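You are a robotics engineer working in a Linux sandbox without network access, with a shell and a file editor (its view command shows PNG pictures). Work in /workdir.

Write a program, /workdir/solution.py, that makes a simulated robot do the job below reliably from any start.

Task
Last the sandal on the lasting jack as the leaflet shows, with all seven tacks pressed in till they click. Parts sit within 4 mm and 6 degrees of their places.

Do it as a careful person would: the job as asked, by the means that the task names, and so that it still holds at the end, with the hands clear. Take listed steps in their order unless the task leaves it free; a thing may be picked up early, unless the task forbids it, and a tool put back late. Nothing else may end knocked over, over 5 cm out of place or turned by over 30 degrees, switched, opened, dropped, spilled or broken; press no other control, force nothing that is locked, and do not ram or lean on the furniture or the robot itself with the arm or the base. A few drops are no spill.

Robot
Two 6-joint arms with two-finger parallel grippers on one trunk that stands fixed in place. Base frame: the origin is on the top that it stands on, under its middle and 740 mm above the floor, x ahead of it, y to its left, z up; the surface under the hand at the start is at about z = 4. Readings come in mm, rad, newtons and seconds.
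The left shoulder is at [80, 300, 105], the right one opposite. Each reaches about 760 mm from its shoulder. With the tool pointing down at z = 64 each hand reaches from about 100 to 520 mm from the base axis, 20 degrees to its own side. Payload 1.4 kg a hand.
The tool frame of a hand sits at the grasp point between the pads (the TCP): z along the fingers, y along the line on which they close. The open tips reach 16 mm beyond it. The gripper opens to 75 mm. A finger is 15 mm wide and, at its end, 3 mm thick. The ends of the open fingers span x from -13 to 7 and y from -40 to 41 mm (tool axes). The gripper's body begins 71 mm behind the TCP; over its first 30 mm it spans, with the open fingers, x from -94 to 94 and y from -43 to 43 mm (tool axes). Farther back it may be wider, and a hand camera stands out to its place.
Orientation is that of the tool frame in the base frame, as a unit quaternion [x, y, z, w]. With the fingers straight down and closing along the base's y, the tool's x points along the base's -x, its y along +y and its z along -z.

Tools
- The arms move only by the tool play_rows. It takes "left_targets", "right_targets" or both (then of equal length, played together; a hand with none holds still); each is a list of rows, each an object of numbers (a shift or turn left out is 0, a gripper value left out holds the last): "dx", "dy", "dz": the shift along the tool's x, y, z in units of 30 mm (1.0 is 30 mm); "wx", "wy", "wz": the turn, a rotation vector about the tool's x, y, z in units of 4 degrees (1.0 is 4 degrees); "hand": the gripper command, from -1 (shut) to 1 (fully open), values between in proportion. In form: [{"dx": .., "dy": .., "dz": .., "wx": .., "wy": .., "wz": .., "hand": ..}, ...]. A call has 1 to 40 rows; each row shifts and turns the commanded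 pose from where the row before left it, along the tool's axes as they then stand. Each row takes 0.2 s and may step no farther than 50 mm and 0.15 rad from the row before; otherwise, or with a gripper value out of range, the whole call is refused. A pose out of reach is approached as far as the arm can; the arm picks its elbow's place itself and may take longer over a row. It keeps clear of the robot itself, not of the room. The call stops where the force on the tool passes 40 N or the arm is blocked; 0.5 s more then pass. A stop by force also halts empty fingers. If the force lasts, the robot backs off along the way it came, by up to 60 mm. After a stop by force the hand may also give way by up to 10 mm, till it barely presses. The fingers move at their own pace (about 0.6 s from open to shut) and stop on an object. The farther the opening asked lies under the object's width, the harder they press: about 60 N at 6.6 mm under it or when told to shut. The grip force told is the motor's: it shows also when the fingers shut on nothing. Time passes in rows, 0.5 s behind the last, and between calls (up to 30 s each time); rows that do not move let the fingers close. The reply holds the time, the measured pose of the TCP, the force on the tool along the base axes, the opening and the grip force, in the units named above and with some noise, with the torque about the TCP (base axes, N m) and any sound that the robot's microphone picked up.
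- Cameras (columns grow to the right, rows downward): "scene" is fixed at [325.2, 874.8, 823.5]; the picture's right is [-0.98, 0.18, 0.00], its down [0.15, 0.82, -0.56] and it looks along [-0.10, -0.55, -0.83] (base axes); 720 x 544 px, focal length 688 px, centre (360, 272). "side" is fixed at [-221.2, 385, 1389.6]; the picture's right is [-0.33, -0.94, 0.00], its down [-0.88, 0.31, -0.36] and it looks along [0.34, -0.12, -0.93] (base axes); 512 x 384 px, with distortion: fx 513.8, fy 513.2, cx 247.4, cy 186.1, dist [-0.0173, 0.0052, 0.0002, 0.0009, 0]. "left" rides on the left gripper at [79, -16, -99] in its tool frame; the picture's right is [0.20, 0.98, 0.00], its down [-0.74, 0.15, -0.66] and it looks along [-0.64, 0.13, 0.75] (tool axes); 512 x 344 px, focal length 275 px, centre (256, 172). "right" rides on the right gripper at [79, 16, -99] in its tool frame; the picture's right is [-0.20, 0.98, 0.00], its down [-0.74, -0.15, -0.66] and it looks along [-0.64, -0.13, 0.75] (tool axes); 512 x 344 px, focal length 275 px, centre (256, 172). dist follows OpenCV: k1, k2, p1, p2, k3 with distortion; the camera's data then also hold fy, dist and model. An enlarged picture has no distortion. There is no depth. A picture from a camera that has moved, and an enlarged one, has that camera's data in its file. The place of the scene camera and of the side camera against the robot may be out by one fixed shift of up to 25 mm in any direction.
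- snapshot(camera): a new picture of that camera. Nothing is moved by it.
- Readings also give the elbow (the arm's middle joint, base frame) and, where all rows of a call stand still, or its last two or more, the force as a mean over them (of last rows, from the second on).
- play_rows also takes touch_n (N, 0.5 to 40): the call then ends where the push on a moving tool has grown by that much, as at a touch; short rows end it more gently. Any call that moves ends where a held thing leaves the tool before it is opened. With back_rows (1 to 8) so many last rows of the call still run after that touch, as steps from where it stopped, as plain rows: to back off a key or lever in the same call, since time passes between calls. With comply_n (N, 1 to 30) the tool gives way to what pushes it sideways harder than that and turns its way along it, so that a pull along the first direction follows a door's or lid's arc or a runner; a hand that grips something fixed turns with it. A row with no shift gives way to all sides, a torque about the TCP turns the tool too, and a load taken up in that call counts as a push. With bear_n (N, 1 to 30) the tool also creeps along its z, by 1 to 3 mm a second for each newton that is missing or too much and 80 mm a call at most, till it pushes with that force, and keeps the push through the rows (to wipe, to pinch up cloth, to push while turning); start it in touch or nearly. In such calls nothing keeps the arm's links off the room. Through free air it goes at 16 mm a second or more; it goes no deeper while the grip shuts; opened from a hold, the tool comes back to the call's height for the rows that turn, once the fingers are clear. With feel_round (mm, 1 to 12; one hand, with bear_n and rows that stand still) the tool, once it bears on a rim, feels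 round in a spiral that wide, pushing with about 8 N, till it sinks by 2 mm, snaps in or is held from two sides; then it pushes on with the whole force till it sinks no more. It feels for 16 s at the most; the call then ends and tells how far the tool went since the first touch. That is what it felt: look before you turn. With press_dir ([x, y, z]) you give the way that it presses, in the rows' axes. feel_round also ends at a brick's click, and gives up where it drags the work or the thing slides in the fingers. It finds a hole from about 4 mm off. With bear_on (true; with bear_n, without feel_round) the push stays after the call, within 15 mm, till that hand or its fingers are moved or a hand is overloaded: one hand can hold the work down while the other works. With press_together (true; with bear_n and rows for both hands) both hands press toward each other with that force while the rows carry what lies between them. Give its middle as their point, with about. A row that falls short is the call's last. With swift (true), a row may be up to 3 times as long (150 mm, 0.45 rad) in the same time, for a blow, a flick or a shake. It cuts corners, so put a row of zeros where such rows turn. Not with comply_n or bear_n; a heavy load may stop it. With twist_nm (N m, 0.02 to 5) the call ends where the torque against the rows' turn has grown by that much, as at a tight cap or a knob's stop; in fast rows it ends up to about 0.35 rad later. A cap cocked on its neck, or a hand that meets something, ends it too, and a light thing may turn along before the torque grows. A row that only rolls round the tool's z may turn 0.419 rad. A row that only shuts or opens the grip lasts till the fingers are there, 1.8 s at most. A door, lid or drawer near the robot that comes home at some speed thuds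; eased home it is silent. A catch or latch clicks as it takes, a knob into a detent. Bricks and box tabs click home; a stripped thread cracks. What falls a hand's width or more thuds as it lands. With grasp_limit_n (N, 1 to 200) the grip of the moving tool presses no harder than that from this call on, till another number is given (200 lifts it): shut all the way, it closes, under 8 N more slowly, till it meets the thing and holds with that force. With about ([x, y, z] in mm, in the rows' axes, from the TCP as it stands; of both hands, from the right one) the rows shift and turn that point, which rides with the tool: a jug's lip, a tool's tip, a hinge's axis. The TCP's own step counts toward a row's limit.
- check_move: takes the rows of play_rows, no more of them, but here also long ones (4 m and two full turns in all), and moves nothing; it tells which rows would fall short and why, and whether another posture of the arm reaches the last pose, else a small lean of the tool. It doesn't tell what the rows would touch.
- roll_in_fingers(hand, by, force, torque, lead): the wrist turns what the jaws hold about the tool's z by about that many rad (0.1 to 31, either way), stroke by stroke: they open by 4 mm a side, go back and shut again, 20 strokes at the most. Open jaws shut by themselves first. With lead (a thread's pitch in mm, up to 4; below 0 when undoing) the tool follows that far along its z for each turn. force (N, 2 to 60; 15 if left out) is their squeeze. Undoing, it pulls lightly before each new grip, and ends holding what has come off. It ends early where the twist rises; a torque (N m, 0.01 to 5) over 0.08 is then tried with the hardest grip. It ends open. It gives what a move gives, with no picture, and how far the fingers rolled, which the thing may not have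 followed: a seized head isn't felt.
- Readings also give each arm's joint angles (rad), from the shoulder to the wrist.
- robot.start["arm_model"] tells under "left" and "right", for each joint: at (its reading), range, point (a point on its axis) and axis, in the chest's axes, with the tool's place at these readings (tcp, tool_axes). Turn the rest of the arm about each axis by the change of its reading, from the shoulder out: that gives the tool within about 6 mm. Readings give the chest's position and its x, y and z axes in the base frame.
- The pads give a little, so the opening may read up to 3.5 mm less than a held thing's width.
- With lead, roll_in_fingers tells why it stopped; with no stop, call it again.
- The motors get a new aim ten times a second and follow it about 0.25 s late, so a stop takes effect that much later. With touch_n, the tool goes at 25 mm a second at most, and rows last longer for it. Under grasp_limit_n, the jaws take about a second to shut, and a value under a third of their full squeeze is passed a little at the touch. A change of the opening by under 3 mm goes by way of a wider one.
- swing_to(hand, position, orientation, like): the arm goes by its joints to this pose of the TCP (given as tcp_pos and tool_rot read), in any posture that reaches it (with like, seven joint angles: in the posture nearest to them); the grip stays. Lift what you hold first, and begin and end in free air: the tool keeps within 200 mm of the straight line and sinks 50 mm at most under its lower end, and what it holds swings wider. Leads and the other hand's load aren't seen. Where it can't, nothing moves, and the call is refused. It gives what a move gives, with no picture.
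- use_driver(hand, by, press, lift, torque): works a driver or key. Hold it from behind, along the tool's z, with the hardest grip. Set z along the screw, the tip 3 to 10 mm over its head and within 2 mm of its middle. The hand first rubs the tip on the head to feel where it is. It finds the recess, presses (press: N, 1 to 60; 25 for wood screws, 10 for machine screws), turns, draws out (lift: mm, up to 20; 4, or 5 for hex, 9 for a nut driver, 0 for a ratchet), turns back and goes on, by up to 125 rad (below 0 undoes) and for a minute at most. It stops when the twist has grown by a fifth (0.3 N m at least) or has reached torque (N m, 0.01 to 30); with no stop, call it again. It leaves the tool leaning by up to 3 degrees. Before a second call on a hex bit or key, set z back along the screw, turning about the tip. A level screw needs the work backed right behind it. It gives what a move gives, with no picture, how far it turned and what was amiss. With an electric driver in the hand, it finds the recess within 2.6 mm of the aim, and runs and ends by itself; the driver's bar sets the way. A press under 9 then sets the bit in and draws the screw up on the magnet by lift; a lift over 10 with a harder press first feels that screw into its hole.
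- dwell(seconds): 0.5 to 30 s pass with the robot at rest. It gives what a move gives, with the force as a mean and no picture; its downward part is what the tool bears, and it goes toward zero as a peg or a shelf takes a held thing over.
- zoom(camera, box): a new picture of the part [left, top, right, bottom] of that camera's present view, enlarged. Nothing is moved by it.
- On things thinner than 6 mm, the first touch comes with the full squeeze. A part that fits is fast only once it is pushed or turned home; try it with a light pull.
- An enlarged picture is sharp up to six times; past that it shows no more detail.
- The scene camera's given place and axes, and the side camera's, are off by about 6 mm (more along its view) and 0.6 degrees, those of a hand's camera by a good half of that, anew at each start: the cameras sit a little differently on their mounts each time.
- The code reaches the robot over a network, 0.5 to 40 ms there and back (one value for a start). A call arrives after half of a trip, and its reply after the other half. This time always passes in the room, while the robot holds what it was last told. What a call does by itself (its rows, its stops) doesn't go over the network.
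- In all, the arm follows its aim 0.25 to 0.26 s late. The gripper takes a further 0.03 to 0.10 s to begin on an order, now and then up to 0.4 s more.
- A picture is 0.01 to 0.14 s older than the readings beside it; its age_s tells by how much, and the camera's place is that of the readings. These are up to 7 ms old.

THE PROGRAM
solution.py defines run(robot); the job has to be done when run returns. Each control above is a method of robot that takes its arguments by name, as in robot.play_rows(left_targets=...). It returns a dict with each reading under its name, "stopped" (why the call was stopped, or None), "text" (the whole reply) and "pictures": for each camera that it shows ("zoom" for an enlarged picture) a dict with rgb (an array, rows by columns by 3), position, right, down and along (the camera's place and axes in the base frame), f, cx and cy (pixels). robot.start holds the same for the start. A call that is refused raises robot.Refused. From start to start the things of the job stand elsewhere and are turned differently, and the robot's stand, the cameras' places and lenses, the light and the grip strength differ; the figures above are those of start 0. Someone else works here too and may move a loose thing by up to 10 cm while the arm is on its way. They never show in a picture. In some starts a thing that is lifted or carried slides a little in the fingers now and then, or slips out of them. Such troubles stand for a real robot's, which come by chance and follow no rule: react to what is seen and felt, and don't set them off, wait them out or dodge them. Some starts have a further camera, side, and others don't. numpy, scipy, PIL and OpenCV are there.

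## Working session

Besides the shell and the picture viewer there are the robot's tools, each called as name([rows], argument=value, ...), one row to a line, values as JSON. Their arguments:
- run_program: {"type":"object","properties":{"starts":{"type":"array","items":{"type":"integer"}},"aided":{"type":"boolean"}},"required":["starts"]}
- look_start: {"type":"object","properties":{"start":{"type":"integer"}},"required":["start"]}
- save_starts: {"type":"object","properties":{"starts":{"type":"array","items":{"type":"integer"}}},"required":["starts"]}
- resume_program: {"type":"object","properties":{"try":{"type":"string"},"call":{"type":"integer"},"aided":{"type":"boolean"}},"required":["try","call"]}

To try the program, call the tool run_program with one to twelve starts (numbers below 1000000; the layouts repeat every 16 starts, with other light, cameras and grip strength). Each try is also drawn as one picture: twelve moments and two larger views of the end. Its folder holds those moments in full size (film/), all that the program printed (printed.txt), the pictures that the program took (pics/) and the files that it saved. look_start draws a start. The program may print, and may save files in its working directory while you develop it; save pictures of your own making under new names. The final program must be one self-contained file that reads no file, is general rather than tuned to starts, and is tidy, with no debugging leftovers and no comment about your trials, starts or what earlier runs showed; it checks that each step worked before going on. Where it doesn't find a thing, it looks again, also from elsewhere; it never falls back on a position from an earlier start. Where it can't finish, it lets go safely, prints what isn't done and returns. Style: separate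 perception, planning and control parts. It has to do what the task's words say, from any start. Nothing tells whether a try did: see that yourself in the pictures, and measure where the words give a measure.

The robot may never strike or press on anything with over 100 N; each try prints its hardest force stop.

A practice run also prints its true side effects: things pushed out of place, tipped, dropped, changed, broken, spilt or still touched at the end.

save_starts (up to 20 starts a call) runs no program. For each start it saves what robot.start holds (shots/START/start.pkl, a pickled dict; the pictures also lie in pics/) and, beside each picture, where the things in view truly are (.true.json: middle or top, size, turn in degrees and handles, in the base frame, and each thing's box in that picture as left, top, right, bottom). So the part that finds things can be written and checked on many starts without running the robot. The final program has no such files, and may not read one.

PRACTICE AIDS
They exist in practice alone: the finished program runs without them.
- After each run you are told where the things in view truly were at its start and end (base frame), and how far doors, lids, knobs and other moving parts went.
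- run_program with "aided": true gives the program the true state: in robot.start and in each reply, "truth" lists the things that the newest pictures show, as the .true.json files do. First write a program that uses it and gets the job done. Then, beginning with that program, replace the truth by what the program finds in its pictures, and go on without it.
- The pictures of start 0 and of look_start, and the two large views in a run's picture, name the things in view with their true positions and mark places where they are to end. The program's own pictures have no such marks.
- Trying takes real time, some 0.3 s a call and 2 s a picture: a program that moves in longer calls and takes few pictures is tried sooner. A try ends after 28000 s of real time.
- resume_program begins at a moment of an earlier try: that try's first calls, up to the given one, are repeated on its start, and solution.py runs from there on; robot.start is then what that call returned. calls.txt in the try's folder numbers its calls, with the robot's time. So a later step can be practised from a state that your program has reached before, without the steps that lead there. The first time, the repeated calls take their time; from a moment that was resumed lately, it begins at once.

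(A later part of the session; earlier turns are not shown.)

```bash
cd /workdir; cat src/d2_transfer.py
```

```text
# ======================================================================
# Planning: which hand takes a thing how, and where it changes its hold
# ======================================================================

class Thing:
    def __init__(self, part, T, placed=False):
        self.part, self.pose, self.placed = part, T, placed
        self.missed = []    # the poses of the grasps that have failed on it

    @property
    def middle(self):
        return self.part.middle(self.pose)

    @property
    def lowest(self):
        return apply(self.pose, self.part.corners)[:, 2].min()

    @property
    def cloud(self):
        return apply(self.pose, self.part.cloud)

    @property
    def light(self):
        """Whether a finger may brush it."""
        return not self.placed and self.part is not LAST

    def lies_on(self, other):
        """Whether it lies on a larger thing, or leans on it."""
        points, under = self.cloud[::3], other.cloud
        away, nearest = cKDTree(under).query(points, distance_upper_bound=4)
        near = np.isfinite(away)
        raised = self.middle[2] > other.lowest or self.part in (VAMP, BAND)
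        return self.part.radius < other.part.radius and raised and near.any() and (points[near, 2] - under[nearest[near], 2]).max() > 0


class Scene:
    """What is known of the bench."""

    def __init__(self, arms):
        self.arms, self.jack, self.things = arms, None, []
        self.trunk = robot_shape(arms)
        self.robot = [(self.trunk.surface(9), 5.0)]

    def thing(self, part):
        return next((t for t in self.things if t.part is part), None)

    def loose(self, part):
        return [t for t in self.things if t.part is part and not t.placed]

    def tack_at(self, hole):
        to_last = inv(self.thing(LAST).pose)
        return next((t for t in self.things if t.part is TACK and t.placed and np.linalg.norm((to_last @ t.pose)[:2, 3] - hole) < 5), None)

    def with_only(self, things):
        scene = copy.copy(self)
        scene.things = list(things)
        return scene

    def assembly(self, without=()):
        """The last with all that is on it, as one shape in the last's frame."""
        last = self.thing(LAST)
        return joined([t.part.mesh.moved(inv(last.pose) @ t.pose) for t in self.things if t.placed and t not in without])

    def base_for(self, thing):
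        """The shape that a thing is put on, and its pose."""
        return (JACK, self.jack) if thing.part is LAST else (self.assembly([thing]), self.thing(LAST).pose)

    def move_assembly(self, T):
        change = T @ inv(self.thing(LAST).pose)
        for thing in self.things:
            if thing.placed:
                thing.pose = change @ thing.pose

    def missing(self, part):
        return (sum(map(len, HOLES.values())) if part is TACK else 1) - sum(t.part is part for t in self.things)

    def find(self, part, views, count, everywhere=False, rejected=()):
        """Fits for parts that are not yet known. Grey parts are told from grey furniture only when asked."""
        ignored = [(LEAFLET, self.jack)] + [(NEXT_TABLES, self.jack)] * (part is not LAST)
        if part in GREY_PARTS and not everywhere:
            ignored += [(JACK, self.jack), (self.trunk, pose())]
        return find_parts(part, views, self.jack, [(t.part, t.pose) for t in self.lying()], count, ignored, rejected)

    def blockers(self, thing):
        """The posed shapes that may hide some of a thing."""
        near = [t for t in self.lying([thing]) if np.linalg.norm(t.middle - thing.middle) < t.part.radius + thing.part.radius + 20]
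        return [(BENCH, self.jack)] + [(t.part.mesh, t.pose) for t in near]

    def footprints(self):
        furniture = [apply(self.jack, points) for points, _ in furniture_clouds()[:3]]
        return np.concatenate(furniture + [self.robot[0][0]] + [t.cloud for t in self.lying()])

    def lying(self, without=()):
        held = [arm.held for arm in self.arms]
        return [t for t in self.things if t not in without and t not in held]

    def hard_clouds(self, without=()):
        things = [(t.cloud, 0.4 if t.placed else 2.0) for t in self.lying(without) if not t.light]
        return self.robot + [(apply(self.jack, points), slack) for points, slack in furniture_clouds()] + things

    def soft_clouds(self, without=()):
        return [(t.cloud, 1.0) for t in self.lying(without) if t.light]

    def around(self, arm, without=()):
        """All that this arm must keep clear of on its way."""
        other = arm.partner
        clouds = arm_clouds(other, other.q, other.opening)
        if other.held and other.held not in without:
            clouds.append((other.held.cloud, 1.0))
        if self.jack is None:
            unknown = box([0, 1], [-700, 700], [0, 500]).moved(pose([490, 0, 0], rot(Y * 30 * DEG)))
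            return Obstacles(clouds + self.robot + [(unknown.surface(25), 10.0)], floor=100.0)
        return Obstacles(clouds + self.hard_clouds(without) + self.soft_clouds(without))


@functools.lru_cache(None)
def part_obstacles(part):
    return Obstacles([(part.cloud, 0.0)], floor=-1e4)


@functools.lru_cache(None)
def usable_grasps(part):
    """The grasps in which the closing fingers meet only what they are to hold, centred on it and with its true width."""
    grasps = []
    for grasp in part.grasps:
        x, y, z = apply(inv(grasp.pose), part.cloud).T
        rear, front, inner = (np.interp(-z, -FINGER_SECTIONS[:, 0], FINGER_SECTIONS[:, k]) for k in (1, 2, 3))
        between = (z < FINGERTIP) & (x > rear) & (x < front) & (np.abs(y) < grasp.width / 2 + 14)
        if between.any():
            low, high = (y + inner)[between].min(), (y - inner)[between].max()
            if high - low < min(grasp.width * 1.3 + 4, OPEN - 10):
                extra = min(abs(high - low - grasp.width) * 0.1, 0.6)
                grasps.append(grasp._replace(pose=grasp.pose @ pose(Y * (low + high) / 2), width=high - low, cost=grasp.cost + extra))
    return grasps


def rough_costs(arm, poses, grasps, floor=0.0):
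    """For each pose of a part and each grasp: a cost from the joints' ranges and the floor alone, or infinity."""
    tools = poses[..., None, :, :] @ np.array([g.pose for g in grasps])
    tips = tip_height(tools, np.array([g.width + 8 for g in grasps])) + [2.5 * g.touching for g in grasps]
    body = (tools[..., 2, :3] @ arm.balls[:, :3].T + tools[..., 2, 3:] - arm.balls[:, 3]).min(-1) - 3
    costs, free = np.full(tips.shape, np.inf), np.minimum(tips, body) > floor
    margin = arm.margin(arm.kin.inverse(tools[free]))
    costs[free] = np.where(margin > LEAST_MARGIN, 4 * np.maximum(0.3 - margin, 0), np.inf)
    return costs


Work = collections.namedtuple("Work", "arm grasp way direction opening cost")
Work.__doc__ = """How a hand works at a site.

The held part goes along the way (poses, from free air to where it rests); the empty hand comes in
along the direction, or leaves against it, with this opening.
"""
BACKINGS = np.array([0, 4, 9, 16, 28, 45.0])


def present_hold(arm):
    return Work(arm, arm.grasp._replace(pose=inv(arm.in_hand), cost=0), None, None, None, 0)


class Site:
    """Where a part lies or is to go: the ways there, of which the least number of poses must be passed."""

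    def __init__(self, part, ways, hard, soft=None, least=None, spares=(24, 12), grasps=None):
        self.part, self.ways, self.hard, self.soft, self.spares = part, ways, hard, soft, spares
        self.least = least or len(ways[0])
        self.grasps = usable_grasps(part) if grasps is None else grasps
        self.known, self.rough = {}, {}

    def rough_costs(self, arm, grasps):
        ends = np.array([[way[0], way[self.least - 1]] for way in self.ways])
        return rough_costs(arm, ends, grasps, self.hard.floor).max(1)

    def bounds(self, arm):
        """For each of the grasps, the least that it can cost."""
        if arm not in self.rough:
            self.rough[arm] = self.rough_costs(arm, self.grasps)
        return self.rough[arm].min(0)

    def best(self, arm, k):
        if (arm, k) not in self.known:
            self.bounds(arm)
            self.known[arm, k] = self.work(arm, self.grasps[k], self.rough[arm][:, k])
        return self.known[arm, k]

    def all(self, arms):
        works = [self.best(arm, k) for arm in arms for k in np.flatnonzero(np.isfinite(self.bounds(arm)))]
        return sorted(filter(None, works), key=lambda work: work.cost + work.grasp.cost)

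    def least_cost(self, arms):
        least = np.inf
        for bound, a, k in sorted((bound + self.grasps[k].cost, a, k) for a, arm in enumerate(arms) for k, bound in enumerate(self.bounds(arm))):
            work = bound < least and self.best(arms[a], k)
            least = min(least, work.cost + work.grasp.cost) if work else least
        return least

    def work(self, arm, grasp, rough=None):
        """The cheapest way to work here with one grasp, or None."""
        rough = self.rough_costs(arm, [grasp])[:, 0] if rough is None else rough
        best = None
        for k in np.argsort(rough, kind="stable"):
            if rough[k] >= (best.cost - 0.3 if best else np.inf):
                break
            found = self.along(arm, grasp, self.ways[k], rough[k])
            best = found if found and (not best or found.cost < best.cost) else best
        return best

    def along(self, arm, grasp, way, cost):
        tools = shifted(way @ grasp.pose, -2.5 * grasp.touching * way[:, :3, :3] @ grasp.approach)
        q = arm.kin.inverse(tools)
        count = np.cumprod(arm.margin(q) > LEAST_MARGIN).sum()
        if count < self.least:
            return None
        count = np.cumprod(posture_room(arm, q[:count], grasp.width, self.hard) > 0).sum()
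        for n in range(count, self.least - 1, -1):
            found = self.way_in(arm, grasp, way[n - 1], tools[n - 1])
            if found:
                short = 0.02 * np.linalg.norm(way[n - 1, :3, 3] - way[-1, :3, 3])
                return Work(arm, grasp, way[:n], found[1], found[2], cost + short + found[0])
        return None

    def way_in(self, arm, grasp, T, tool):
        """The cost, direction and opening with which the empty hand best gets to the tool pose."""
        directions, best = [T[:3, :3] @ grasp.approach], None
        directions += [d for d in (tool[:3, 2], -Z) if np.dot(d, directions[0]) < 0.99 and np.dot(d, tool[:3, 2]) > 0.3]
        for (k, direction), spare in itertools.product(enumerate(directions), self.spares):
            opening = min(OPEN, grasp.width + spare)
            cost = 0.1 * k + 0.5 * self.spares.index(spare)
            if best and best[0] <= cost:
                continue
            tools = shifted(tool, -BACKINGS[:, None] * direction)
            q = arm.kin.inverse(tools)
            if arm.margin(q).min() < LEAST_MARGIN:
                continue
            own = part_obstacles(self.part).hand_room(inv(T) @ tools, opening, arm.balls).min()
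            room = posture_room(arm, q, opening, self.hard) if own > 0.8 else [-1]
            if min(room) < 0 or room[-1] < 5:
                continue
            guard = guarded_room(arm.kin, q[0], opening)
            if guard < -25:
                continue
            cost += 0.3 * max(3.5 - own, 0) + 0.15 * max(3 - min(room), 0) + 0.1 * max(12 - guard, 0)
            if self.soft:
                brush = min(self.soft.hand_room(tools, opening, arm.balls).min(), self.soft.finger_room(tool, grasp.width))
                cost += 0.3 * max(2.5 - brush, 0) + 4 * (brush < -0.5) + max(-brush, 0) * 0.5
            if not best or cost < best[0]:
                best = cost, direction, opening
        return best


def lifted(T, heights):
    return shifted(T, np.outer(heights, Z))


def pick_site(scene, thing):
    """The ways to take a thing up. Where none leaves the usual room around the hand, less will do."""
    part, lowest = thing.part, thing.lowest
    floor = lowest if part.radius < 60 or lowest < 6 else 0.0
    clouds, soft = ([(points[points[:, 2] > floor + 2.5], slack) for points, slack in clouds]
                    for clouds in (scene.hard_clouds([thing]), scene.soft_clouds([thing])))
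    hard, soft = Obstacles(clouds, floor - 0.01), Obstacles(soft, -1e4)
    ways = [lifted(thing.pose, (45, 25, 10, 0))]
    if not (part is LAST and thing.pose[2, 2] > 0.98) and scrapes(part, lifted(thing.pose, np.arange(20, 55, 5)), hard, -3):
        aside = [shifted(thing.pose, [70 * d + 40 * Z, 50 * d + 10 * Z, 20 * d + 6 * Z, 0 * Z]) for d in compass(12)]
        ways = [w for w in aside if not scrapes(part, [blend(a, b, s) for a, b in zip(w[:2], w[1:]) for s in (0, 0.3, 0.6, 1)], hard)] or ways
    for less in (0, 1.7, 3.4, 5):
        grasps = [g._replace(cost=g.cost + less + 1.5 * sum(np.less(gap(g.pose, bad), (8, 0.4)).all() for bad in thing.missed))
                  for g in usable_grasps(part)]
        hard = Obstacles([(points, max(slack - less, -1)) for points, slack in clouds], floor - 0.01) if less else hard
        site = Site(part, [way @ turn for way in ways for turn in part.turns], hard, soft, spares=(24, 12, 7), grasps=grasps)
        if np.isfinite(site.least_cost(scene.arms)):
            break
    return site


def push_site(scene, tack):
    return Site(TACK, [[tack.pose @ turn] for turn in TACK.turns], Obstacles(scene.hard_clouds([tack])), None, 1, (0,), pushing_grasps())


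def pick_cost(scene, thing):
    return pick_site(scene, thing).least_cost(scene.arms)


def under_the_work(scene, thing):
    """Whether the sandal on the jack would keep the hands from a thing that lies near."""
    if np.linalg.norm(thing.middle - apply(scene.jack @ LAST_ON_JACK, LAST.centre)) > 200 + thing.part.radius:
        return False
    alone, later = scene.with_only([thing]), scene.with_only([thing])
    for part, place in PLACES.items():
        later.things.append(Thing(part, scene.jack @ LAST_ON_JACK @ place, placed=True))
    return pick_cost(later, thing) > max(pick_cost(alone, thing) + 1.5, 3)


def hindrance(scene, thing, spared):
    """A loose thing, not one of the spared, that lies on a thing or keeps the hands from it."""
    cost = pick_cost(scene, thing)
    for other in scene.lying([thing, *spared]):
        if other.placed or np.linalg.norm(other.middle - thing.middle) > other.part.radius + thing.part.radius + 40:
            continue
        if other.lies_on(thing) and np.isfinite(pick_cost(scene, other)):
            return other
        if cost > 4 and pick_cost(scene.with_only(scene.lying([other])), thing) < cost - 3 and pick_cost(scene, other) < cost - 1:
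            return other
    return None


def scrapes(part, poses, obstacles, room=-1.5):
    return obstacles.ball_room(carried(np.array(poses), part.cloud[::4]), 0.0).min() < room


def goal_site(scene, thing, place):
    """The ways onto the jack or the last for a thing whose place is given in the last's frame."""
    part = thing.part
    last = scene.jack @ LAST_ON_JACK if part is LAST else scene.thing(LAST).pose
< truncated lines 317-322 >
...    way = np.array([pose([x, 0, TAB_TOP + lift + np.interp(x, [210, 236], [0, 2.5])]) for x in stops])
            clear = part_obstacles(LAST).ball_room(carried(way, part.cloud[::3]), 0.0).min(1)
            ways.append(way[:max(np.cumprod(clear > 1.7).sum(), least)])
    elif part is HEEL:
        ways = [shifted(place, [(-32, 0, 9), (-18, 0, 5), (-6, 0, 3), (0, 0, 0)])]
    else:
        ways = [lifted(place, {LAST: (58, 41, 20, 0), INSOLE_PART: (36, 13, 5.2), SHANK_PART: (28, 10, 0), TACK: (34, 16.5, 5)}[part])]
    spares = (22, 10) if part in (LAST, INSOLE_PART, HEEL) else (12, 7)
    soft = Obstacles(scene.soft_clouds([thing]), -1e4)
    return Site(part, [last @ way @ turn for way in ways for turn in part.turns], hard, soft, least, spares)


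def slide_sites(scene, thing, place):
    """Where a strap or the heel piece hangs on the last, and its way from there to its place."""
    part, last = thing.part, scene.thing(LAST).pose
    grasps = None if part is HEEL else tab_grasps(VAMP_RIMS if part is VAMP else BAND_RIMS, SHEET, touching=True)
    along = (inv(last) @ thing.pose)[0, 3] - place[0, 3]
    way = last @ shifted(place, np.outer([1, 0.5, 0], X * along))
    hard = Obstacles(scene.hard_clouds([thing]))
    return [Site(part, [poses], hard, None, least, (14, 8), grasps) for poses, least in ((thing.pose[None], 1), (way, 2))]


def plan_direct(arms, source, goal):
    """The cheapest grasp that works at both sites: (cost, the work at the source, the work at the goal), or None."""
    own = np.array([g.cost for g in source.grasps])
    bounds = np.array([source.bounds(arm) + goal.bounds(arm) + own + arm.parked * 0.2 for arm in arms])
    best = None
    for a, k in zip(*np.unravel_index(np.argsort(bounds, None), bounds.shape)):
        if bounds[a, k] >= (best[0] - 0.4 if best else np.inf):
            break
        take = source.best(arms[a], k)
        put = take and goal.best(arms[a], k)
        if put and (not best or take.cost + put.cost + own[k] < best[0]):
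            best = take.cost + put.cost + own[k], take, put
    return best


def free_spots(scene, thing, count=7):
    """Places on the bench with room for the thing and for fingers around it, and a cost for each."""
    mounted = apply(scene.jack @ LAST_ON_JACK, LAST.sketch)
    points = np.concatenate([p for p, _ in scene.hard_clouds([thing]) + scene.soft_clouds([thing])] + [mounted])
    tree = cKDTree(points[points[:, 2] < 150][::2, :2], balanced_tree=False)
    grid = apply(scene.jack, [(x, y, 0) for x in range(-280, 340, 12) for y in range(-230, 250, 12)]) * [1, 1, 0]
    room = tree.query(grid[:, :2])[0]
    spare = np.minimum(room, thing.part.radius + 55) - 0.8 * thing.part.radius
    edge = -np.abs(apply(inv(scene.jack), grid)[:, 0] - 20).clip(min=250) + 250
    score, spots = spare + edge - np.linalg.norm(grid - [260, 0, 0], axis=1) * 0.04 - 200 * (grid[:, 0] < 110), []
    while len(spots) < count and score.max() > -10:
        k = score.argmax()
        if spare[k] > 8:
            spots.append((grid[k], max(50 - spare[k], 0) * 0.03))
        score[np.linalg.norm(grid - grid[k], axis=1) < 70] = -np.inf
    return spots


def costs_of(works, poses):
    """For each pose of the part and each work's arm and grasp: a rough cost, with what the work itself costs."""
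    costs = np.zeros((len(poses), len(works)))
    for arm in {work.arm for work in works}:
        own = [k for k, work in enumerate(works) if work.arm is arm]
        costs[:, own] = rough_costs(arm, poses, [works[k].grasp for k in own], -0.01)
    return costs + [work.cost + work.grasp.cost for work in works]


def plan_relay(scene, thing, holds, finals):
    """Where to lay the thing down for a new hold: (cost, the first hold, the work of laying it down), or None.

    With no final holds given, any free place will do.
    """
    part, spots = thing.part, free_spots(scene, thing)
    rests = part.rests[:1] if part in (LAST, TACK) else part.rests[:3]
    choices = [(pose(spot, rot(Z * yaw * DEG)) @ rest, cost) for spot, cost in spots for rest in rests for yaw in range(0, 360, 20)]
    if not choices:
        return None
    poses, extra = np.array([c[0] for c in choices]), np.array([c[1] for c in choices])
    first, second = costs_of(holds, poses), costs_of(finals, poses) if finals else np.zeros((len(poses), 1))
    total = first.min(1) + second.min(1) + extra
    hard, soft = Obstacles(scene.hard_clouds([thing]), -0.01), Obstacles(scene.soft_clouds([thing]), -1e4)
    best = None

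    def cheapest(site, works, costs):
        for k in np.argsort(costs)[:4]:
            found = np.isfinite(costs[k]) and site.work(works[k].arm, works[k].grasp)
            if found:
                return works[k].cost + works[k].grasp.cost + found.cost, works[k], found
        return None

    for n in np.argsort(total)[:70]:
        if total[n] >= (best[0] - 0.8 if best else np.inf):
            break
        if part.radius > 60 and any(scrapes(part, lifted(poses[n], [4]), near, 3.5) for near in (hard, soft)):
            continue
        site = Site(part, [lifted(poses[n], (45, 25, 10, 0))], hard, soft)
        again = cheapest(site, finals, second[n]) if finals else (0,)
        down = again and cheapest(site, holds, first[n])
        if down and (not best or down[0] + again[0] + extra[n] < best[0]):
            best = down[0] + again[0] + extra[n], down[1], down[2]
    return best


def handover_site(scene, part, T, giver, q, grasp, fixed):
    clouds = arm_clouds(giver, q, grasp.width + 12)
    return Site(part, [T[None]], Obstacles(fixed + clouds), spares=(22, 12))


def plan_handover(scene, thing, holds, finals):
    """Where to hold the thing up for the other hand: (cost, the first hold, the thing's pose), or None."""
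    part, rng = thing.part, np.random.default_rng(scene.arms[0].stand)
    turns = Rotation.random(1500, random_state=rng).as_matrix()
    middles = rng.uniform([250, -70, 210], [400, 70, 330], (len(turns), 3))
    poses = np.array([pose(middle - R @ part.centre, R) for middle, R in zip(middles, turns)])
    first, second = costs_of(holds, poses), costs_of(finals, poses)
    pairs = []
    for a, b in itertools.product(range(len(holds)), range(len(finals))):
        costs = first[:, a] + second[:, b]
        if holds[a].arm is not finals[b].arm and np.isfinite(costs.min()):
            pairs.append((costs.min(), a, b, costs))

    @functools.lru_cache(None)
    def giving(a):
        return Obstacles(hand_clouds(holds[a].arm, holds[a].grasp.pose, holds[a].grasp.width + 12), -1e4)

    fixed = scene.hard_clouds([thing])
    around = Obstacles(fixed + scene.soft_clouds([thing]))
    for _, a, b, costs in sorted(pairs, key=lambda pair: pair[0])[:600]:
        hold, final = holds[a], finals[b]
        if giving(a).hand_room(final.grasp.pose[None], final.grasp.width + 12, final.arm.balls)[0] < 2:
            continue
        for n in np.argsort(costs)[:3]:
            tool = poses[n] @ hold.grasp.pose
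            q = hold.arm.kin.inverse(np.array([tool, shifted(tool, -40 * tool[:3, 2])]))
            if not np.isfinite(costs[n]) or hold.arm.margin(q).min() < LEAST_MARGIN:
                continue
            if posture_room(hold.arm, q, hold.grasp.width, around, apply(inv(hold.grasp.pose), part.sketch)).min() < 15:
                continue
            if handover_site(scene, part, poses[n], hold.arm, q[0], hold.grasp, fixed).work(final.arm, final.grasp):
                return costs[n], hold, poses[n]
    return None


def thinned(works, count=36):
    """The cheapest works, and an even choice of the others."""
    return works if len(works) <= count else works[:8] + works[8::math.ceil((len(works) - 8) / (count - 8))]


def plan_change_of_hold(scene, thing, holds, goal):
    """How to get from one of the holds to one that works at the goal: (cost, hold, work of laying down or pose to hold up)."""
    holds, finals = thinned(holds), thinned(goal.all(scene.arms))
    if not holds or not finals:
        return None
    relay = plan_relay(scene, thing, holds, finals)
    if relay and relay[0] < 7 or thing.part in (TACK, SHANK_PART):
        return relay
    handover = plan_handover(scene, thing, holds, finals)
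    return handover if handover and (not relay or handover[0] + 3 < relay[0]) else relay


def plan_pick(scene, thing, goal):
    """How best to take up a thing that is to go to the goal, be it with a change of hold on the way, or only aside."""
    source = pick_site(scene, thing)
    if goal is None:
        holds = thinned(source.all(scene.arms))
        relay = holds and plan_relay(scene, thing, holds, None)
        return relay[1] if relay else None
    direct = plan_direct(scene.arms, source, goal)
    if direct and direct[0] < 5:
        return direct[1]
    holds = source.all(scene.arms)
    change = plan_change_of_hold(scene, thing, holds, goal)
    if direct and (not change or direct[0] < change[0] + 3):
        return direct[1]
    return change[1] if change else next(iter(holds), None)


def sightlines(arm, middle, outward, distance, rng):
    """The postures in which the camera looks past the fingers at a place, from these directions and distances."""
    def frames(z, y):
        x = unit(np.cross(y, z))
        return np.stack([x, np.cross(z, x), z], -1)

    aim = unit(np.c_[rng.uniform([-0.3, -0.36], [0.3, -0.28], (len(outward), 2)), np.ones(len(outward))])
    cameras = shifted(np.eye(4), middle + outward * distance[:, None])
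    cameras[:, :3, :3] = frames(-outward, rng.normal(size=outward.shape)) @ np.swapaxes(frames(aim, Y), 1, 2)
    return arm.kin.inverse(cameras @ inv(arm.calibration.mount()))


def plan_view(scene, arms, middle, radius, earlier=()):
    """An arm and a posture from which its camera sees a place well, and from another side than in earlier views."""
    rng, count, choices = np.random.default_rng(sum(arm.stand for arm in arms)), 1500, []
    sight = Obstacles([(points[np.linalg.norm(points - middle, axis=1) > radius + 6], 0) for points, _ in scene.hard_clouds()], -1e4)
    for arm in arms:
        outward = unit(rng.normal(size=(count, 3)) * [0.55, 0.55, 0] + Z)
        distance = 170 + 1.4 * radius + rng.uniform(0, 150, count)
        q = sightlines(arm, middle, outward, distance, rng)
        cost = joint_span(q, arm.q) / 500 + distance / 200 + 3 * (1 - outward[:, 2]) + arm.parked * 0.7
        for view in earlier:
            cost += 4 * np.maximum(0.6 - np.linalg.norm(outward - unit(view.pose[:3, 3] - middle), axis=1), 0)
        good = np.flatnonzero(arm.margin(q) > 0.12)
        good = good[np.argsort(cost[good])[:120]]
        rays = middle + outward[good, None] * np.arange(10, 170, 7)[:, None]
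        cost[good] += 3 * (sight.ball_room(rays, 0.0).min(1) < min(radius / 2 + 4, 15))
        choices += [(cost[k], arm, q[k]) for k in good]
    around = Obstacles(scene.hard_clouds() + scene.soft_clouds())
    for _, arm, q in sorted(choices, key=lambda choice: choice[0]):
        if posture_room(arm, q[None], OPEN, around)[0] > 14:
            return arm, q
    return None


def watch_posts(scene, arm, middle, postures, load):
    """Postures, each with a cost, from which an arm can watch a place while the other one works in these postures."""
    rng, count, worker = np.random.default_rng(arm.stand), 6000, arm.partner
    outward = unit(np.c_[rng.normal(size=(count, 2)), 0.1 + np.abs(rng.normal(size=count))])
    distance = rng.uniform(230, 430, count)
    q = sightlines(arm, middle, outward, distance, rng)
    cost = joint_span(q, arm.q) / 900 + distance / 400
    good = np.flatnonzero(arm.margin(q) > 0.12)
    rays = middle + outward[good, None] * distance[good, None, None] * np.linspace(0.1, 1, 16)[:, None]
    apart = np.linalg.norm(rays[:, :, None] - link_balls(worker, postures[0])[0], axis=3) - LINK_RADII
    good = good[apart.min((1, 2), initial=AMPLE) > 15]
    busy = [(points, slack + 20) for posture in postures for points, slack in arm_clouds(worker, posture, worker.opening)]
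    busy += [(carried(worker.kin.forward(postures), load).reshape(-1, 3), 25.0)]
    obstacles, chosen = Obstacles(scene.hard_clouds() + scene.soft_clouds() + busy), []
    for k in good[np.argsort(cost[good])]:
        if len(chosen) < 20 and (outward[chosen] @ outward[k] < 0.965).all() and posture_room(arm, q[k][None], OPEN, obstacles)[0] > 14:
            chosen.append(k)
    return [(q[k], cost[k]) for k in chosen]


def insight(view, shapes, focus, blockers):
    """How much a view tells of where two posed shapes lie against each other near the focus (3 by 3, 1 / mm^2)."""
    scatter = 0.2 ** 2 * np.eye(2)
    for mesh, T in shapes:
        outline = Outline(mesh, T, view, shapes + blockers, 1.5)
        away = cKDTree(focus).query(apply(T, outline.points))[0]
        weights = 1.5 * outline.depth / view.f / (1 + (away / 25) ** 2) * 250 / np.maximum(outline.depth, 150)
        scatter += np.linalg.inv((outline.normals.T * weights) @ outline.normals + 1e-3 * np.eye(2))
    sight = unit(focus.mean(0) - view.pose[:3, 3])
    across = view.pose[:3, :2] - np.outer(sight, sight @ view.pose[:3, :2])
    return across @ np.linalg.inv(scatter) @ across.T


def plan_watch(scene, arm, base, focus, tools, along):
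    """One or two postures from which an arm measures what the other one holds against a posed shape.

    The holder goes through these tool poses, and is watched from the last posture at the second of them.
    Errors along one direction matter less.
    """
    worker, mesh = arm.partner, arm.partner.held.part.mesh
    postures = worker.kin.inverse(tools)
    posts = watch_posts(scene, arm, focus.mean(0), postures, apply(worker.in_hand, worker.held.part.sketch))
    posts += [(arm.q, -0.5)] * (not arm.parked)

    def told(view, k):
        hand = worker.hand._replace(tool=tools[k])
        view.hand, view.beside = (hand, None) if view.hand.name == worker.name else (view.hand, hand)
        return insight(view, [base, (mesh, tools[k] @ worker.in_hand)], focus, [(LEAFLET, scene.jack)])

    def error(information):
        return math.sqrt(np.trace((np.eye(3) - 0.75 * np.outer(along, along)) @ np.linalg.inv(information)))

    own = [told(worker.viewpoint(postures[k]), k) for k in (0, 1)]
    seen = [[told(arm.viewpoint(q), k) for k in (0, 1)] for q, _ in posts]

    def cost(order):
        first, then = own[0] + sum(seen[k][0] for k in order), own[1] + seen[order[-1]][1]
        return error(first + then + np.eye(3) / 16) + 0.3 * error(then + np.eye(3)) + sum(0.03 * (1 + posts[k][1]) for k in order)

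    orders = [order for count in (1, 2) for order in itertools.permutations(range(len(posts)), count)]
    best = min(orders, key=cost, default=())
    say("  watch", len(posts), round(cost(best), 2), [(base[1][:3, :3].T @ unit(arm.viewpoint(posts[k][0]).pose[:3, 3] - focus.mean(0))).round(1).tolist() for k in best], "own", round(error(own[1] + np.eye(3)), 2))  #D
    return [posts[k][0] for k in best]
```

```bash
cd /workdir; cat src/e_arm.py; cat src/f_look.py
```

```text
# ======================================================================
# Control: one arm with its gripper and its camera
# ======================================================================

class Trouble(Exception):
    """A step did not go as planned."""


class Stopped(Trouble):
    """The robot ended a move before its last row."""


def eased(length):
    """The shares of a way at which its rows end; the length is given in longest rows."""
    for count in itertools.count(1):
        k = np.arange(count)
        pace = np.minimum(np.minimum((k + 1) / 2.2, ((count - k) / 3.6) ** 1.6), 1)
        if pace.sum() >= length:
            return np.cumsum(pace) / pace.sum()


class Arm:
    """Poses and joint angles are the true ones, by the calibration, unless they are called readings."""

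    STIFFNESS = np.array([80, 80, 80, 10, 10, 10.0])        # N m / rad
    FRICTION = np.array([2.6, 5.5, 5.5, 4.5, 2.8, 2.7]) / 1000      # rad by which a moving joint trails
    STICTION = np.array([6, 10, 12, 10, 10, 8]) / 1000              # and by which a resting one may stick
    PARK = np.array([-0.5, 0.1, 1.4, 1.0, 1.57, 0])

    def __init__(self, robot, name):
        self.robot, self.name = robot, name
        self.kin = Kinematics(robot.start["arm_model"][name], np.round(np.array(robot.start["chest position"]) / 5) * 5)
        self.heading, self.bias, self.stand, self.held, self.in_hand = np.zeros(6), np.zeros(6), 0, None, None
        self.grasp = self.partner = None
        self.lens, self.mounts, self.barred, self.trail, self.snapped = robot.start["pictures"][name], [], [], [], False
        self.read(robot.start)
        self.command, self.parked = self.kin.forward(self.q_read), False
        self.calibration = Calibration(self.kin, inv(self.reading) @ told_pose(self.lens))
        self.balls = hand_balls(np.sign(self.calibration.told_mount[1, 3]))

    def read(self, reply):
        self.reading = pose(reply[self.name + "_tcp_pos"], Rotation.from_quat(reply[self.name + "_tool_rot"]).as_matrix())
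        self.q_read = self.kin.inverse(self.kin.level @ self.reading)
        self.opening, self.force = reply[self.name + "_opening"], np.array(reply[self.name + "_ft_force"])

    @property
    def q(self):
        return self.q_read + self.calibration.error(self.q_read, self.heading)

    @property
    def pose(self):
        return self.kin.forward(self.q)

    @property
    def camera(self):
        return self.pose @ self.calibration.mount()

    def learn_camera(self, views):
        """Takes the camera's told mount and its colour cast from all its pictures so far."""
        mounts = np.array(self.mounts)
        self.calibration.told_mount = pose(mounts[:, :3, 3].mean(0), Rotation.from_matrix(mounts[:, :3, :3]).mean().as_matrix())
        self.calibration.bench_hue = bench_hue(views)
        for view in views:
            view.update()

    def level(self, change):
        self.kin.level, self.command = change @ self.kin.level, change @ self.command

    def margin(self, q):
        """How far (rad) postures are from the joints' ends, and from those that the robot does not allow."""
        margin = np.array(self.kin.margin(q - self.calibration.values[:6]))
        folded = (margin > 0) & ((q[..., 2] > 2.0) | (np.abs(q[..., 0]) > 1.5))
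        if folded.any():
            room = guarded_room(self.kin, q[folded], 20) - 60 * np.maximum(q[folded][:, 2] - 2.45, 0)
            margin[folded] = np.minimum(margin[folded], LEAST_MARGIN + (room + 22) / 190)
        for barred in self.barred:
            margin = np.minimum(margin, joint_span(q, barred) / 200 - 0.1)
        return margin

    def hold(self, thing, in_hand=None):
        self.held, self.in_hand = thing, in_hand
        if thing:
            thing.pose = self.pose @ in_hand

    def give(self, q, force, point):
        """By how much the joints' commands must lead for a force (N) on the world at a point of the tool."""
        points, axes, tool = self.kin.joint_lines(q)
        return np.cross(axes, apply(tool, point) - points) @ force / 1000 / self.STIFFNESS

    def carrying(self, q):
        if not self.held or self.held.part is not LAST:
            return 0
        return self.give(q, LAST_WEIGHT * Z, apply(self.in_hand, LAST_BALANCE))

    def rows(self, commands):
        steps = [inv(a) @ b for a, b in zip([self.command, *commands], commands)]
        values = [np.r_[step[:3, 3] / 30, rotvec(step) / (4 * DEG)].tolist() for step in steps]
        return [dict(zip(("dx", "dy", "dz", "wx", "wy", "wz"), row)) for row in values]

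    def play(self, commands, opening=None, **options):
        """Plays commanded poses as rows; a step that is too long for a row takes several."""
        steps = [(a, b, int(np.divide(gap(a, b), (49, 0.145)).max()) + 1) for a, b in zip([self.command, *commands], commands)]
        rows = self.rows([blend(a, b, (k + 1) / count) for a, b, count in steps for k in range(count)])
        self.command = commands[-1]
        if opening is not None:
            rows[0]["hand"] = float(np.clip(2 * opening / OPEN - 1, -1, 1))
        self.stand, self.parked = self.stand + 1, False
        for first in range(0, len(rows), 40):
            reply = self.robot.play_rows(**{self.name + "_targets": rows[first:first + 40]}, **options)
            self.read(reply)
            self.partner.read(reply)
            self.snapped |= any(word in line for line in reply["text"].splitlines() if "heard" in line for word in ("snap", "click"))
            if reply["stopped"]:
                self.command = self.kin.forward(self.q_read)
                raise Stopped(f"the {self.name} arm was stopped: {reply['stopped']}")

    def follow(self, path, opening=None, press=None, free=True):
        """Goes through postures, one a row. Each joint's command leads by what its friction and its load take.

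        press adds a lead for each row. Only a free arm learns from where it comes to rest.
        """
        q, start, heading, commands = self.q, self.q_read, self.heading, []
        lead = self.kin.inverse(self.command) - self.q_read - self.carrying(q) - self.bias
        lead = np.clip(lead, -self.STICTION, self.STICTION)
        for k, target in enumerate(path):
            way = np.sign(target - q) * (np.abs(target - q) > 0.0005)
            lead = np.where(way == 0, lead, way * np.maximum(way * lead, self.FRICTION))
            q, heading = np.where(way == 0, q, target), np.where(way == 0, heading, way)
            reading = q - self.calibration.error(q, heading)
            commands.append(reading + lead + self.bias + self.carrying(q) + (0 if press is None else press[k]))
        servo = dict(arm=self.name, before=self.q_read, old=self.kin.inverse(self.command), commands=np.array(commands), target=path[-1] - self.calibration.error(path[-1], heading), bias=self.bias, carrying=self.carrying(q), free=free, press=press)  #D
        self.check(np.array(commands))
        before = start if len(path) < 3 else reading - 0.01 * heading
        self.heading = self.heading if len(path) < 3 else heading
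        try:
            self.play(self.kin.forward(np.array(commands)), opening)
        finally:
            self.heading = np.clip(self.heading + (self.q_read - before) / self.calibration.PLAY[0], -1, 1)
            if self.held:
                self.held.pose = self.pose @ self.in_hand
        keep_servo(dict(servo, after=self.q_read))  #D
        if free:
            lead, moved = commands[-1] - self.q_read - self.carrying(q), self.q_read - start
            trust = np.where(np.abs(moved).max() > 0.1, 0.6, 0.3) * (moved * heading > 0.002)
            self.bias = self.bias + trust * (lead - heading * self.FRICTION - self.bias)
            self.bias = np.clip(self.bias, lead - self.STICTION, lead + self.STICTION).clip(-0.06, 0.06)

    def check(self, postures):
        """Asks the robot about a way that leads close to its own body, and bars the postures that it refuses."""
        rooms = guarded_room(self.kin, postures, self.opening)
        if rooms.min() < 40:
            some = postures[::-1][::len(postures) // 40 + 1][::-1]
            if "fall short" in self.robot.check_move(**{self.name + "_targets": self.rows(self.kin.forward(some))})["text"]:
                self.barred.append(postures[rooms.argmin()] + self.q - self.q_read)
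                raise Trouble(f"the {self.name} arm may not go so near the robot")

    def may_reach(self, tool, opening):
        """Asks the robot about a tool pose close to its own body, and bars the posture if it is refused."""
        q = self.kin.inverse(tool)
        if guarded_room(self.kin, q, opening) > 30:
            return True
        if abs(opening - self.opening) > 3:
            self.grip(opening)
        rows = self.rows([self.kin.forward(q - self.calibration.error(q) + self.bias)])
        allowed = "no clear posture" not in self.robot.check_move(**{self.name + "_targets": rows})["text"]
        self.barred += [q] * (not allowed)
        say("  may reach", self.name, tool[:3, 3].round(), allowed)  #D
        return allowed

    def paced(self, postures, step):
        """Rows along a fine chain of postures that start and end gently."""
        if np.isnan(postures).any() or self.margin(postures[1:]).min() < min(self.margin(postures[0]), 0) - 0.01:
            raise Trouble(f"the {self.name} arm cannot reach that far")
        tools = self.kin.forward(postures)
        gaps = np.array([gap(a, b) for a, b in zip(tools, tools[1:])])
        run = np.r_[0, np.cumsum(np.max(gaps / [step, min(0.125, step / 180)], 1) + 1e-9)]
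        marks = eased(run[-1]) * run[-1]
        return np.column_stack([np.interp(marks, run, joint) for joint in postures.T])

    def travel(self, route, opening=None):
        step, self.trail = 26 if self.held and self.held.part is LAST else 43, []
        self.follow(np.concatenate([self.paced(np.linspace(a, b, 30), step) for a, b in zip([self.q] + route, route)]), opening)

    def line(self, poses, step):
        poses = [self.pose] + list(poses)
        self.trail += poses[:-1]
        fine = [blend(a, b, share) for a, b in zip(poses, poses[1:]) for share in np.arange(6) / 6] + poses[-1:]
        return self.paced(self.kin.inverse(np.array(fine)), step)

    def move(self, poses, step=14, opening=None, free=True):
        """Moves the tool in straight lines through poses."""
        self.follow(self.line(poses, step), opening, free=free)

    def back_out(self, step=8):
        """Goes back, without the loops, along the straight moves made since the tool was last in free air."""
        poses, k = [self.pose], len(self.trail)
        while k > 0:
            k = next((n for n in range(k) if gap(self.trail[n], poses[-1])[0] < 9), k - 1)
            poses.append(self.trail[k])
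        if len(poses) > 1:
            self.move(poses[1:], step, free=False)
        self.trail = []

    def settle(self, T, point=(0, 0, 8), within=0.5, along=Z, tries=8, free=True):
        """Nudges the arm till a point of the tool is where the pose T puts it; along one direction it may be farther off.

        The joints stick and slip, so each nudge uses only the few that promise the least scatter.
        """
        weights = np.eye(3) - 0.7 * np.outer(along, along)
        for attempt in range(tries):
            q, now = self.q, self.pose
            miss = np.r_[weights @ (apply(T, point) - apply(now, point)), 25 * rotvec(T @ inv(now))]
            say("    settle", miss.round(1))  #D
            if np.linalg.norm(miss) > 4 or np.linalg.norm(miss[3:]) > 0.8:
                self.move([T], 8, free=free)
            elif np.linalg.norm(miss[:3]) < within * (1 + attempt / 10):
                break
            else:
                points, axes, _ = self.kin.joint_lines(q)
                levers, best = np.c_[np.cross(axes, apply(now, point) - points) @ weights, 25 * axes], (np.inf, 0)
                for joints in (list(c) for n in (1, 2, 3) for c in itertools.combinations(range(6), n)):
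                    turns = np.zeros(6)
                    turns[joints] = np.linalg.lstsq(levers[joints].T, miss, rcond=None)[0]
                    cost = ((turns @ levers - miss) ** 2).sum() + ((0.0016 * levers[joints]) ** 2).sum() + 200 * turns @ turns
                    best = (cost, turns) if cost < best[0] else best
                self.follow([q + best[1]], free=free)

    def grip(self, opening, force=200):
        self.play([self.command], opening, grasp_limit_n=force)

    def touch_down(self, direction, expected, most=8.0):
        """Creeps along a direction till the tool is held up, about the expected distance on. Returns how far it went."""
        start, ahead = self.pose, expected + 1.5
        while True:
            self.move([shifted(start, ahead * direction)], 4, free=False)
            gone = np.dot(self.pose[:3, 3] - start[:3, 3], direction)
            say("  touch", round(ahead, 1), round(gone, 1), self.force)  #D
            if ahead - gone > 1.4 or ahead > expected + most:
                return gone
            ahead += 2.0

    def press(self, poses, point, force, step=4):
        """Moves through poses while a point of the tool pushes with a force (N). A soft posture may give up under it."""
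        path = self.line(poses, step)
        path = np.r_[path, path[-1:]]
        shares = np.minimum(0.5 + np.arange(len(path)) / 4, 1)
        with contextlib.suppress(Stopped):
            self.follow(path, press=np.outer(shares, self.give(path[-1], force, point)), free=False)

    def relax(self):
        """Takes away what the command leads by, so that the tool presses on nothing."""
        self.play([self.kin.forward(self.q_read + self.bias + self.carrying(self.q))])

    def look(self, points=None, border=6.0):
        """A picture, enlarged so that it just holds these points with a border (mm) around them."""
        width, height = self.lens["rgb"].shape[1::-1]
        span = width
        if points is not None:
            seen = apply(inv(self.camera), points)
            depth = np.maximum(seen[:, 2:], 30)
            pixels = self.lens["f"] * seen[:, :2] / depth + [self.lens["cx"], self.lens["cy"]]
            margin = self.lens["f"] * border / depth
            low, high = np.maximum((pixels - margin).min(0), 0), np.minimum((pixels + margin).max(0), [width, height])
            span = max(((high - low) * [1, width / height]).max(), width / 6)
        if span > 0.85 * width:
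            picture = self.robot.snapshot(camera=self.name)["pictures"][self.name]
        else:
            size = np.array([span, span * height / width])
            corner = np.clip((low + high - size) / 2, 0, [width, height] - size)
            picture = self.robot.zoom(camera=self.name, box=[float(v) for v in np.r_[corner, corner + size]])["pictures"]["zoom"]
        self.mounts.append(inv(self.reading) @ told_pose(picture))
        view = View(picture, self.calibration, self.heading, self.hand, self.beside)
        keep_view(self, view)  #D
        return view

    @property
    def hand(self):
        return Hand(self.name, (self.name, self.stand), self.pose, self.opening, self.held and (self.held.part.mesh, self.in_hand))

    @property
    def beside(self):
        return None if self.partner.parked else self.partner.hand

    def viewpoint(self, q):
        return Viewpoint(self.lens, self.calibration.mount(), self.hand._replace(tool=self.kin.forward(q)), self.beside)


# ======================================================================
# Control: moving the arms about, and looking for things
# ======================================================================

SURVEY = {"left": [(0.22, -0.25, 1.81, 1.37, 1.15, 0.24), (0.47, -0.21, 1.64, 1.14, 0.95, 1.48), (0.49, 0.06, 1.76, 0.82, 1.03, 1.55),
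                   (0.69, 0.43, 1.12, 1.17, 0.94, 1.37), (0.82, 0.06, 1.45, 1.41, 1.42, 1.76), (0.91, 0.01, 1.64, 1.12, 2.12, -1.0),
                   (0.89, -0.52, 2.07, 1.07, 2.08, -1.6), (1.01, 0.09, 1.66, 1.33, 2.24, -1.75)],
          "right": [(0.55, 0.39, 1.16, 1.36, 1.0, 0.4), (0.56, -0.44, 1.81, 1.34, 1.18, 0.81), (0.27, -0.41, 2.15, 0.96, 0.96, 1.76),
                    (0.18, 0.01, 1.53, 1.36, 0.84, 1.66), (0.79, 0.53, 1.02, 1.45, 0.97, 1.18), (1.02, -0.07, 1.84, 1.42, 2.29, -0.94),
                    (0.97, 0.3, 1.35, 0.98, 2.23, -1.72), (1.03, -0.41, 1.74, 1.31, 2.1, -1.69)]}


class Lookout:
    """Moves the arms through free air and keeps the scene up to date."""

    def __init__(self, robot):
        self.robot = robot
        self.arms = [Arm(robot, "left"), Arm(robot, "right")]
        self.arms[0].partner, self.arms[1].partner = self.arms[::-1]
        self.scene = Scene(self.arms)
        self.views = []     # the pictures of the bench taken since anything on it was last moved

    def make_way(self, arm):
        if not arm.partner.parked and not arm.partner.held:
            self.park(arm.partner)

    def go(self, arm, q, opening=None):
        if q is not Arm.PARK:
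            self.make_way(arm)
        if arm.margin(q) < 0:
            raise Trouble(f"the {arm.name} arm cannot reach that far")
        load = apply(arm.in_hand, arm.held.part.sketch) if arm.held else None
        route = plan_route(arm, q, max(arm.opening, opening or 0), self.scene.around(arm), load)
        if route is None:
            raise Trouble(f"the {arm.name} arm finds no free route")
        arm.travel(route, opening)

    def reach(self, arm, tool, opening=None):
        self.go(arm, arm.kin.inverse(tool), opening)

    def park(self, arm):
        self.go(arm, Arm.PARK)
        arm.parked = True

    def survey(self):
        """Calibrates the arms on the bench, finds the jack, and levels the base frame by it."""
        for arm in self.arms:
            arm.travel([arm.q - [0, 0.27, 0, 0, 0, 0]])
        for turn in (0, 0.25, -0.25):
            for arm in self.arms:
                for q in SURVEY[arm.name]:
                    self.go(arm, np.array(q) + [turn, 0, 0, 0, 0, 0])
                    self.views.append(arm.look())
                arm.learn_camera([view for view in self.views if view.calibration is arm.calibration])
            support = calibrate(self.views)
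            jack = find_jack(self.views)
            say("calibration", support, "jack", jack.merit, jack.pose[:3, 3])  #D
            if np.median(support) > 40 and jack.merit > 0.5:
                break
        else:
            raise Trouble("the lasting jack is not to be seen")
        self.scene.jack = pose(jack.pose[:3, 3] * [1, 1, 0], rot(Z * math.atan2(jack.pose[1, 0], jack.pose[0, 0])))
        for arm in self.arms:
            arm.level(self.scene.jack @ inv(jack.pose))
        for view in self.views:
            view.update()

    def peek(self, middle, radius, earlier=(), zoom=False):
        """A picture of a place from a free hand, from another side than the earlier ones."""
        plan = plan_view(self.scene, [arm for arm in self.arms if not arm.held], middle, radius, earlier)
        if plan is None:
            return []
        self.go(*plan, OPEN)
        self.views.append(plan[0].look(middle[None] if zoom else None, 1.5 * radius + 12))
        return self.views[-1:]

    def cover(self, hunting=False, visited=None, most=8):
        """Takes pictures of the parts of the bench that the present ones show least."""
        visited = [] if visited is None else visited
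        for _ in range(most):
            place, lack = blind_spot(self.views, self.scene.jack, self.scene.footprints(), visited, hunting)
            say("  blind spot", place.round(), round(lack, 2))  #D
            if lack < 0.3 and not hunting:
                break
            self.peek(place, 70, best_views(self.views, place, 30, 2))
            visited.append(place)

    def examine(self, part, middle, expected=(), without=()):
        """The best fit of a part near a place, from close pictures of two sides."""
        views = self.peek(middle, part.radius, zoom=True)
        views += self.peek(middle, part.radius, views, zoom=True)
        blockers = [(BENCH, self.scene.jack)] + [(t.part.mesh, t.pose) for t in self.scene.lying(without) if t.part is not TACK]
        fit = Search(part, middle, views, [(LEAFLET, self.scene.jack)], blockers).best(expected)
        say("  examined", part.name, middle.round(), part.middle(fit.pose).round(), round(fit.support, 2), round(fit.merit, 2))  #D
        return fit

    def take_stock(self, part, count, rejected, everywhere=False):
        """Adds to the scene what the present pictures show of a kind of part; doubtful ones get a closer look."""
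        for fit in self.scene.find(part, self.views, count, everywhere, rejected):
            middle = part.middle(fit.pose)
            if 0.42 < fit.merit < SURE:
                fit = self.examine(part, middle, [fit.pose])
            twin = any(t.part is part and np.linalg.norm(t.middle - part.middle(fit.pose)) < 9 for t in self.scene.lying())
            if fit.merit > 0.68 and not twin:
                self.scene.things.append(Thing(part, fit.pose))
            else:
                rejected.append(middle)

    def find_missing(self, needed, rounds=6):
        """Looks for all that is not in the scene, till at least the needed kind of part is at hand."""
        rejected, visited = collections.defaultdict(list), []
        self.cover(most=12)
        for attempt in range(rounds):
            for part in (LAST, INSOLE_PART, HEEL, BAND, VAMP, SHANK_PART, TACK):
                if self.scene.missing(part) > 0:
                    self.take_stock(part, self.scene.missing(part), rejected[part], attempt % 3 == 2)
            at_hand = any(t.part is needed and not t.placed for t in self.scene.things)
            if at_hand and (attempt >= 2 or not any(self.scene.missing(part) > 0 for part in PARTS)):
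                return
            self.cover(True, visited, 2)
        raise Trouble(f"no {needed.name} is to be seen")
```

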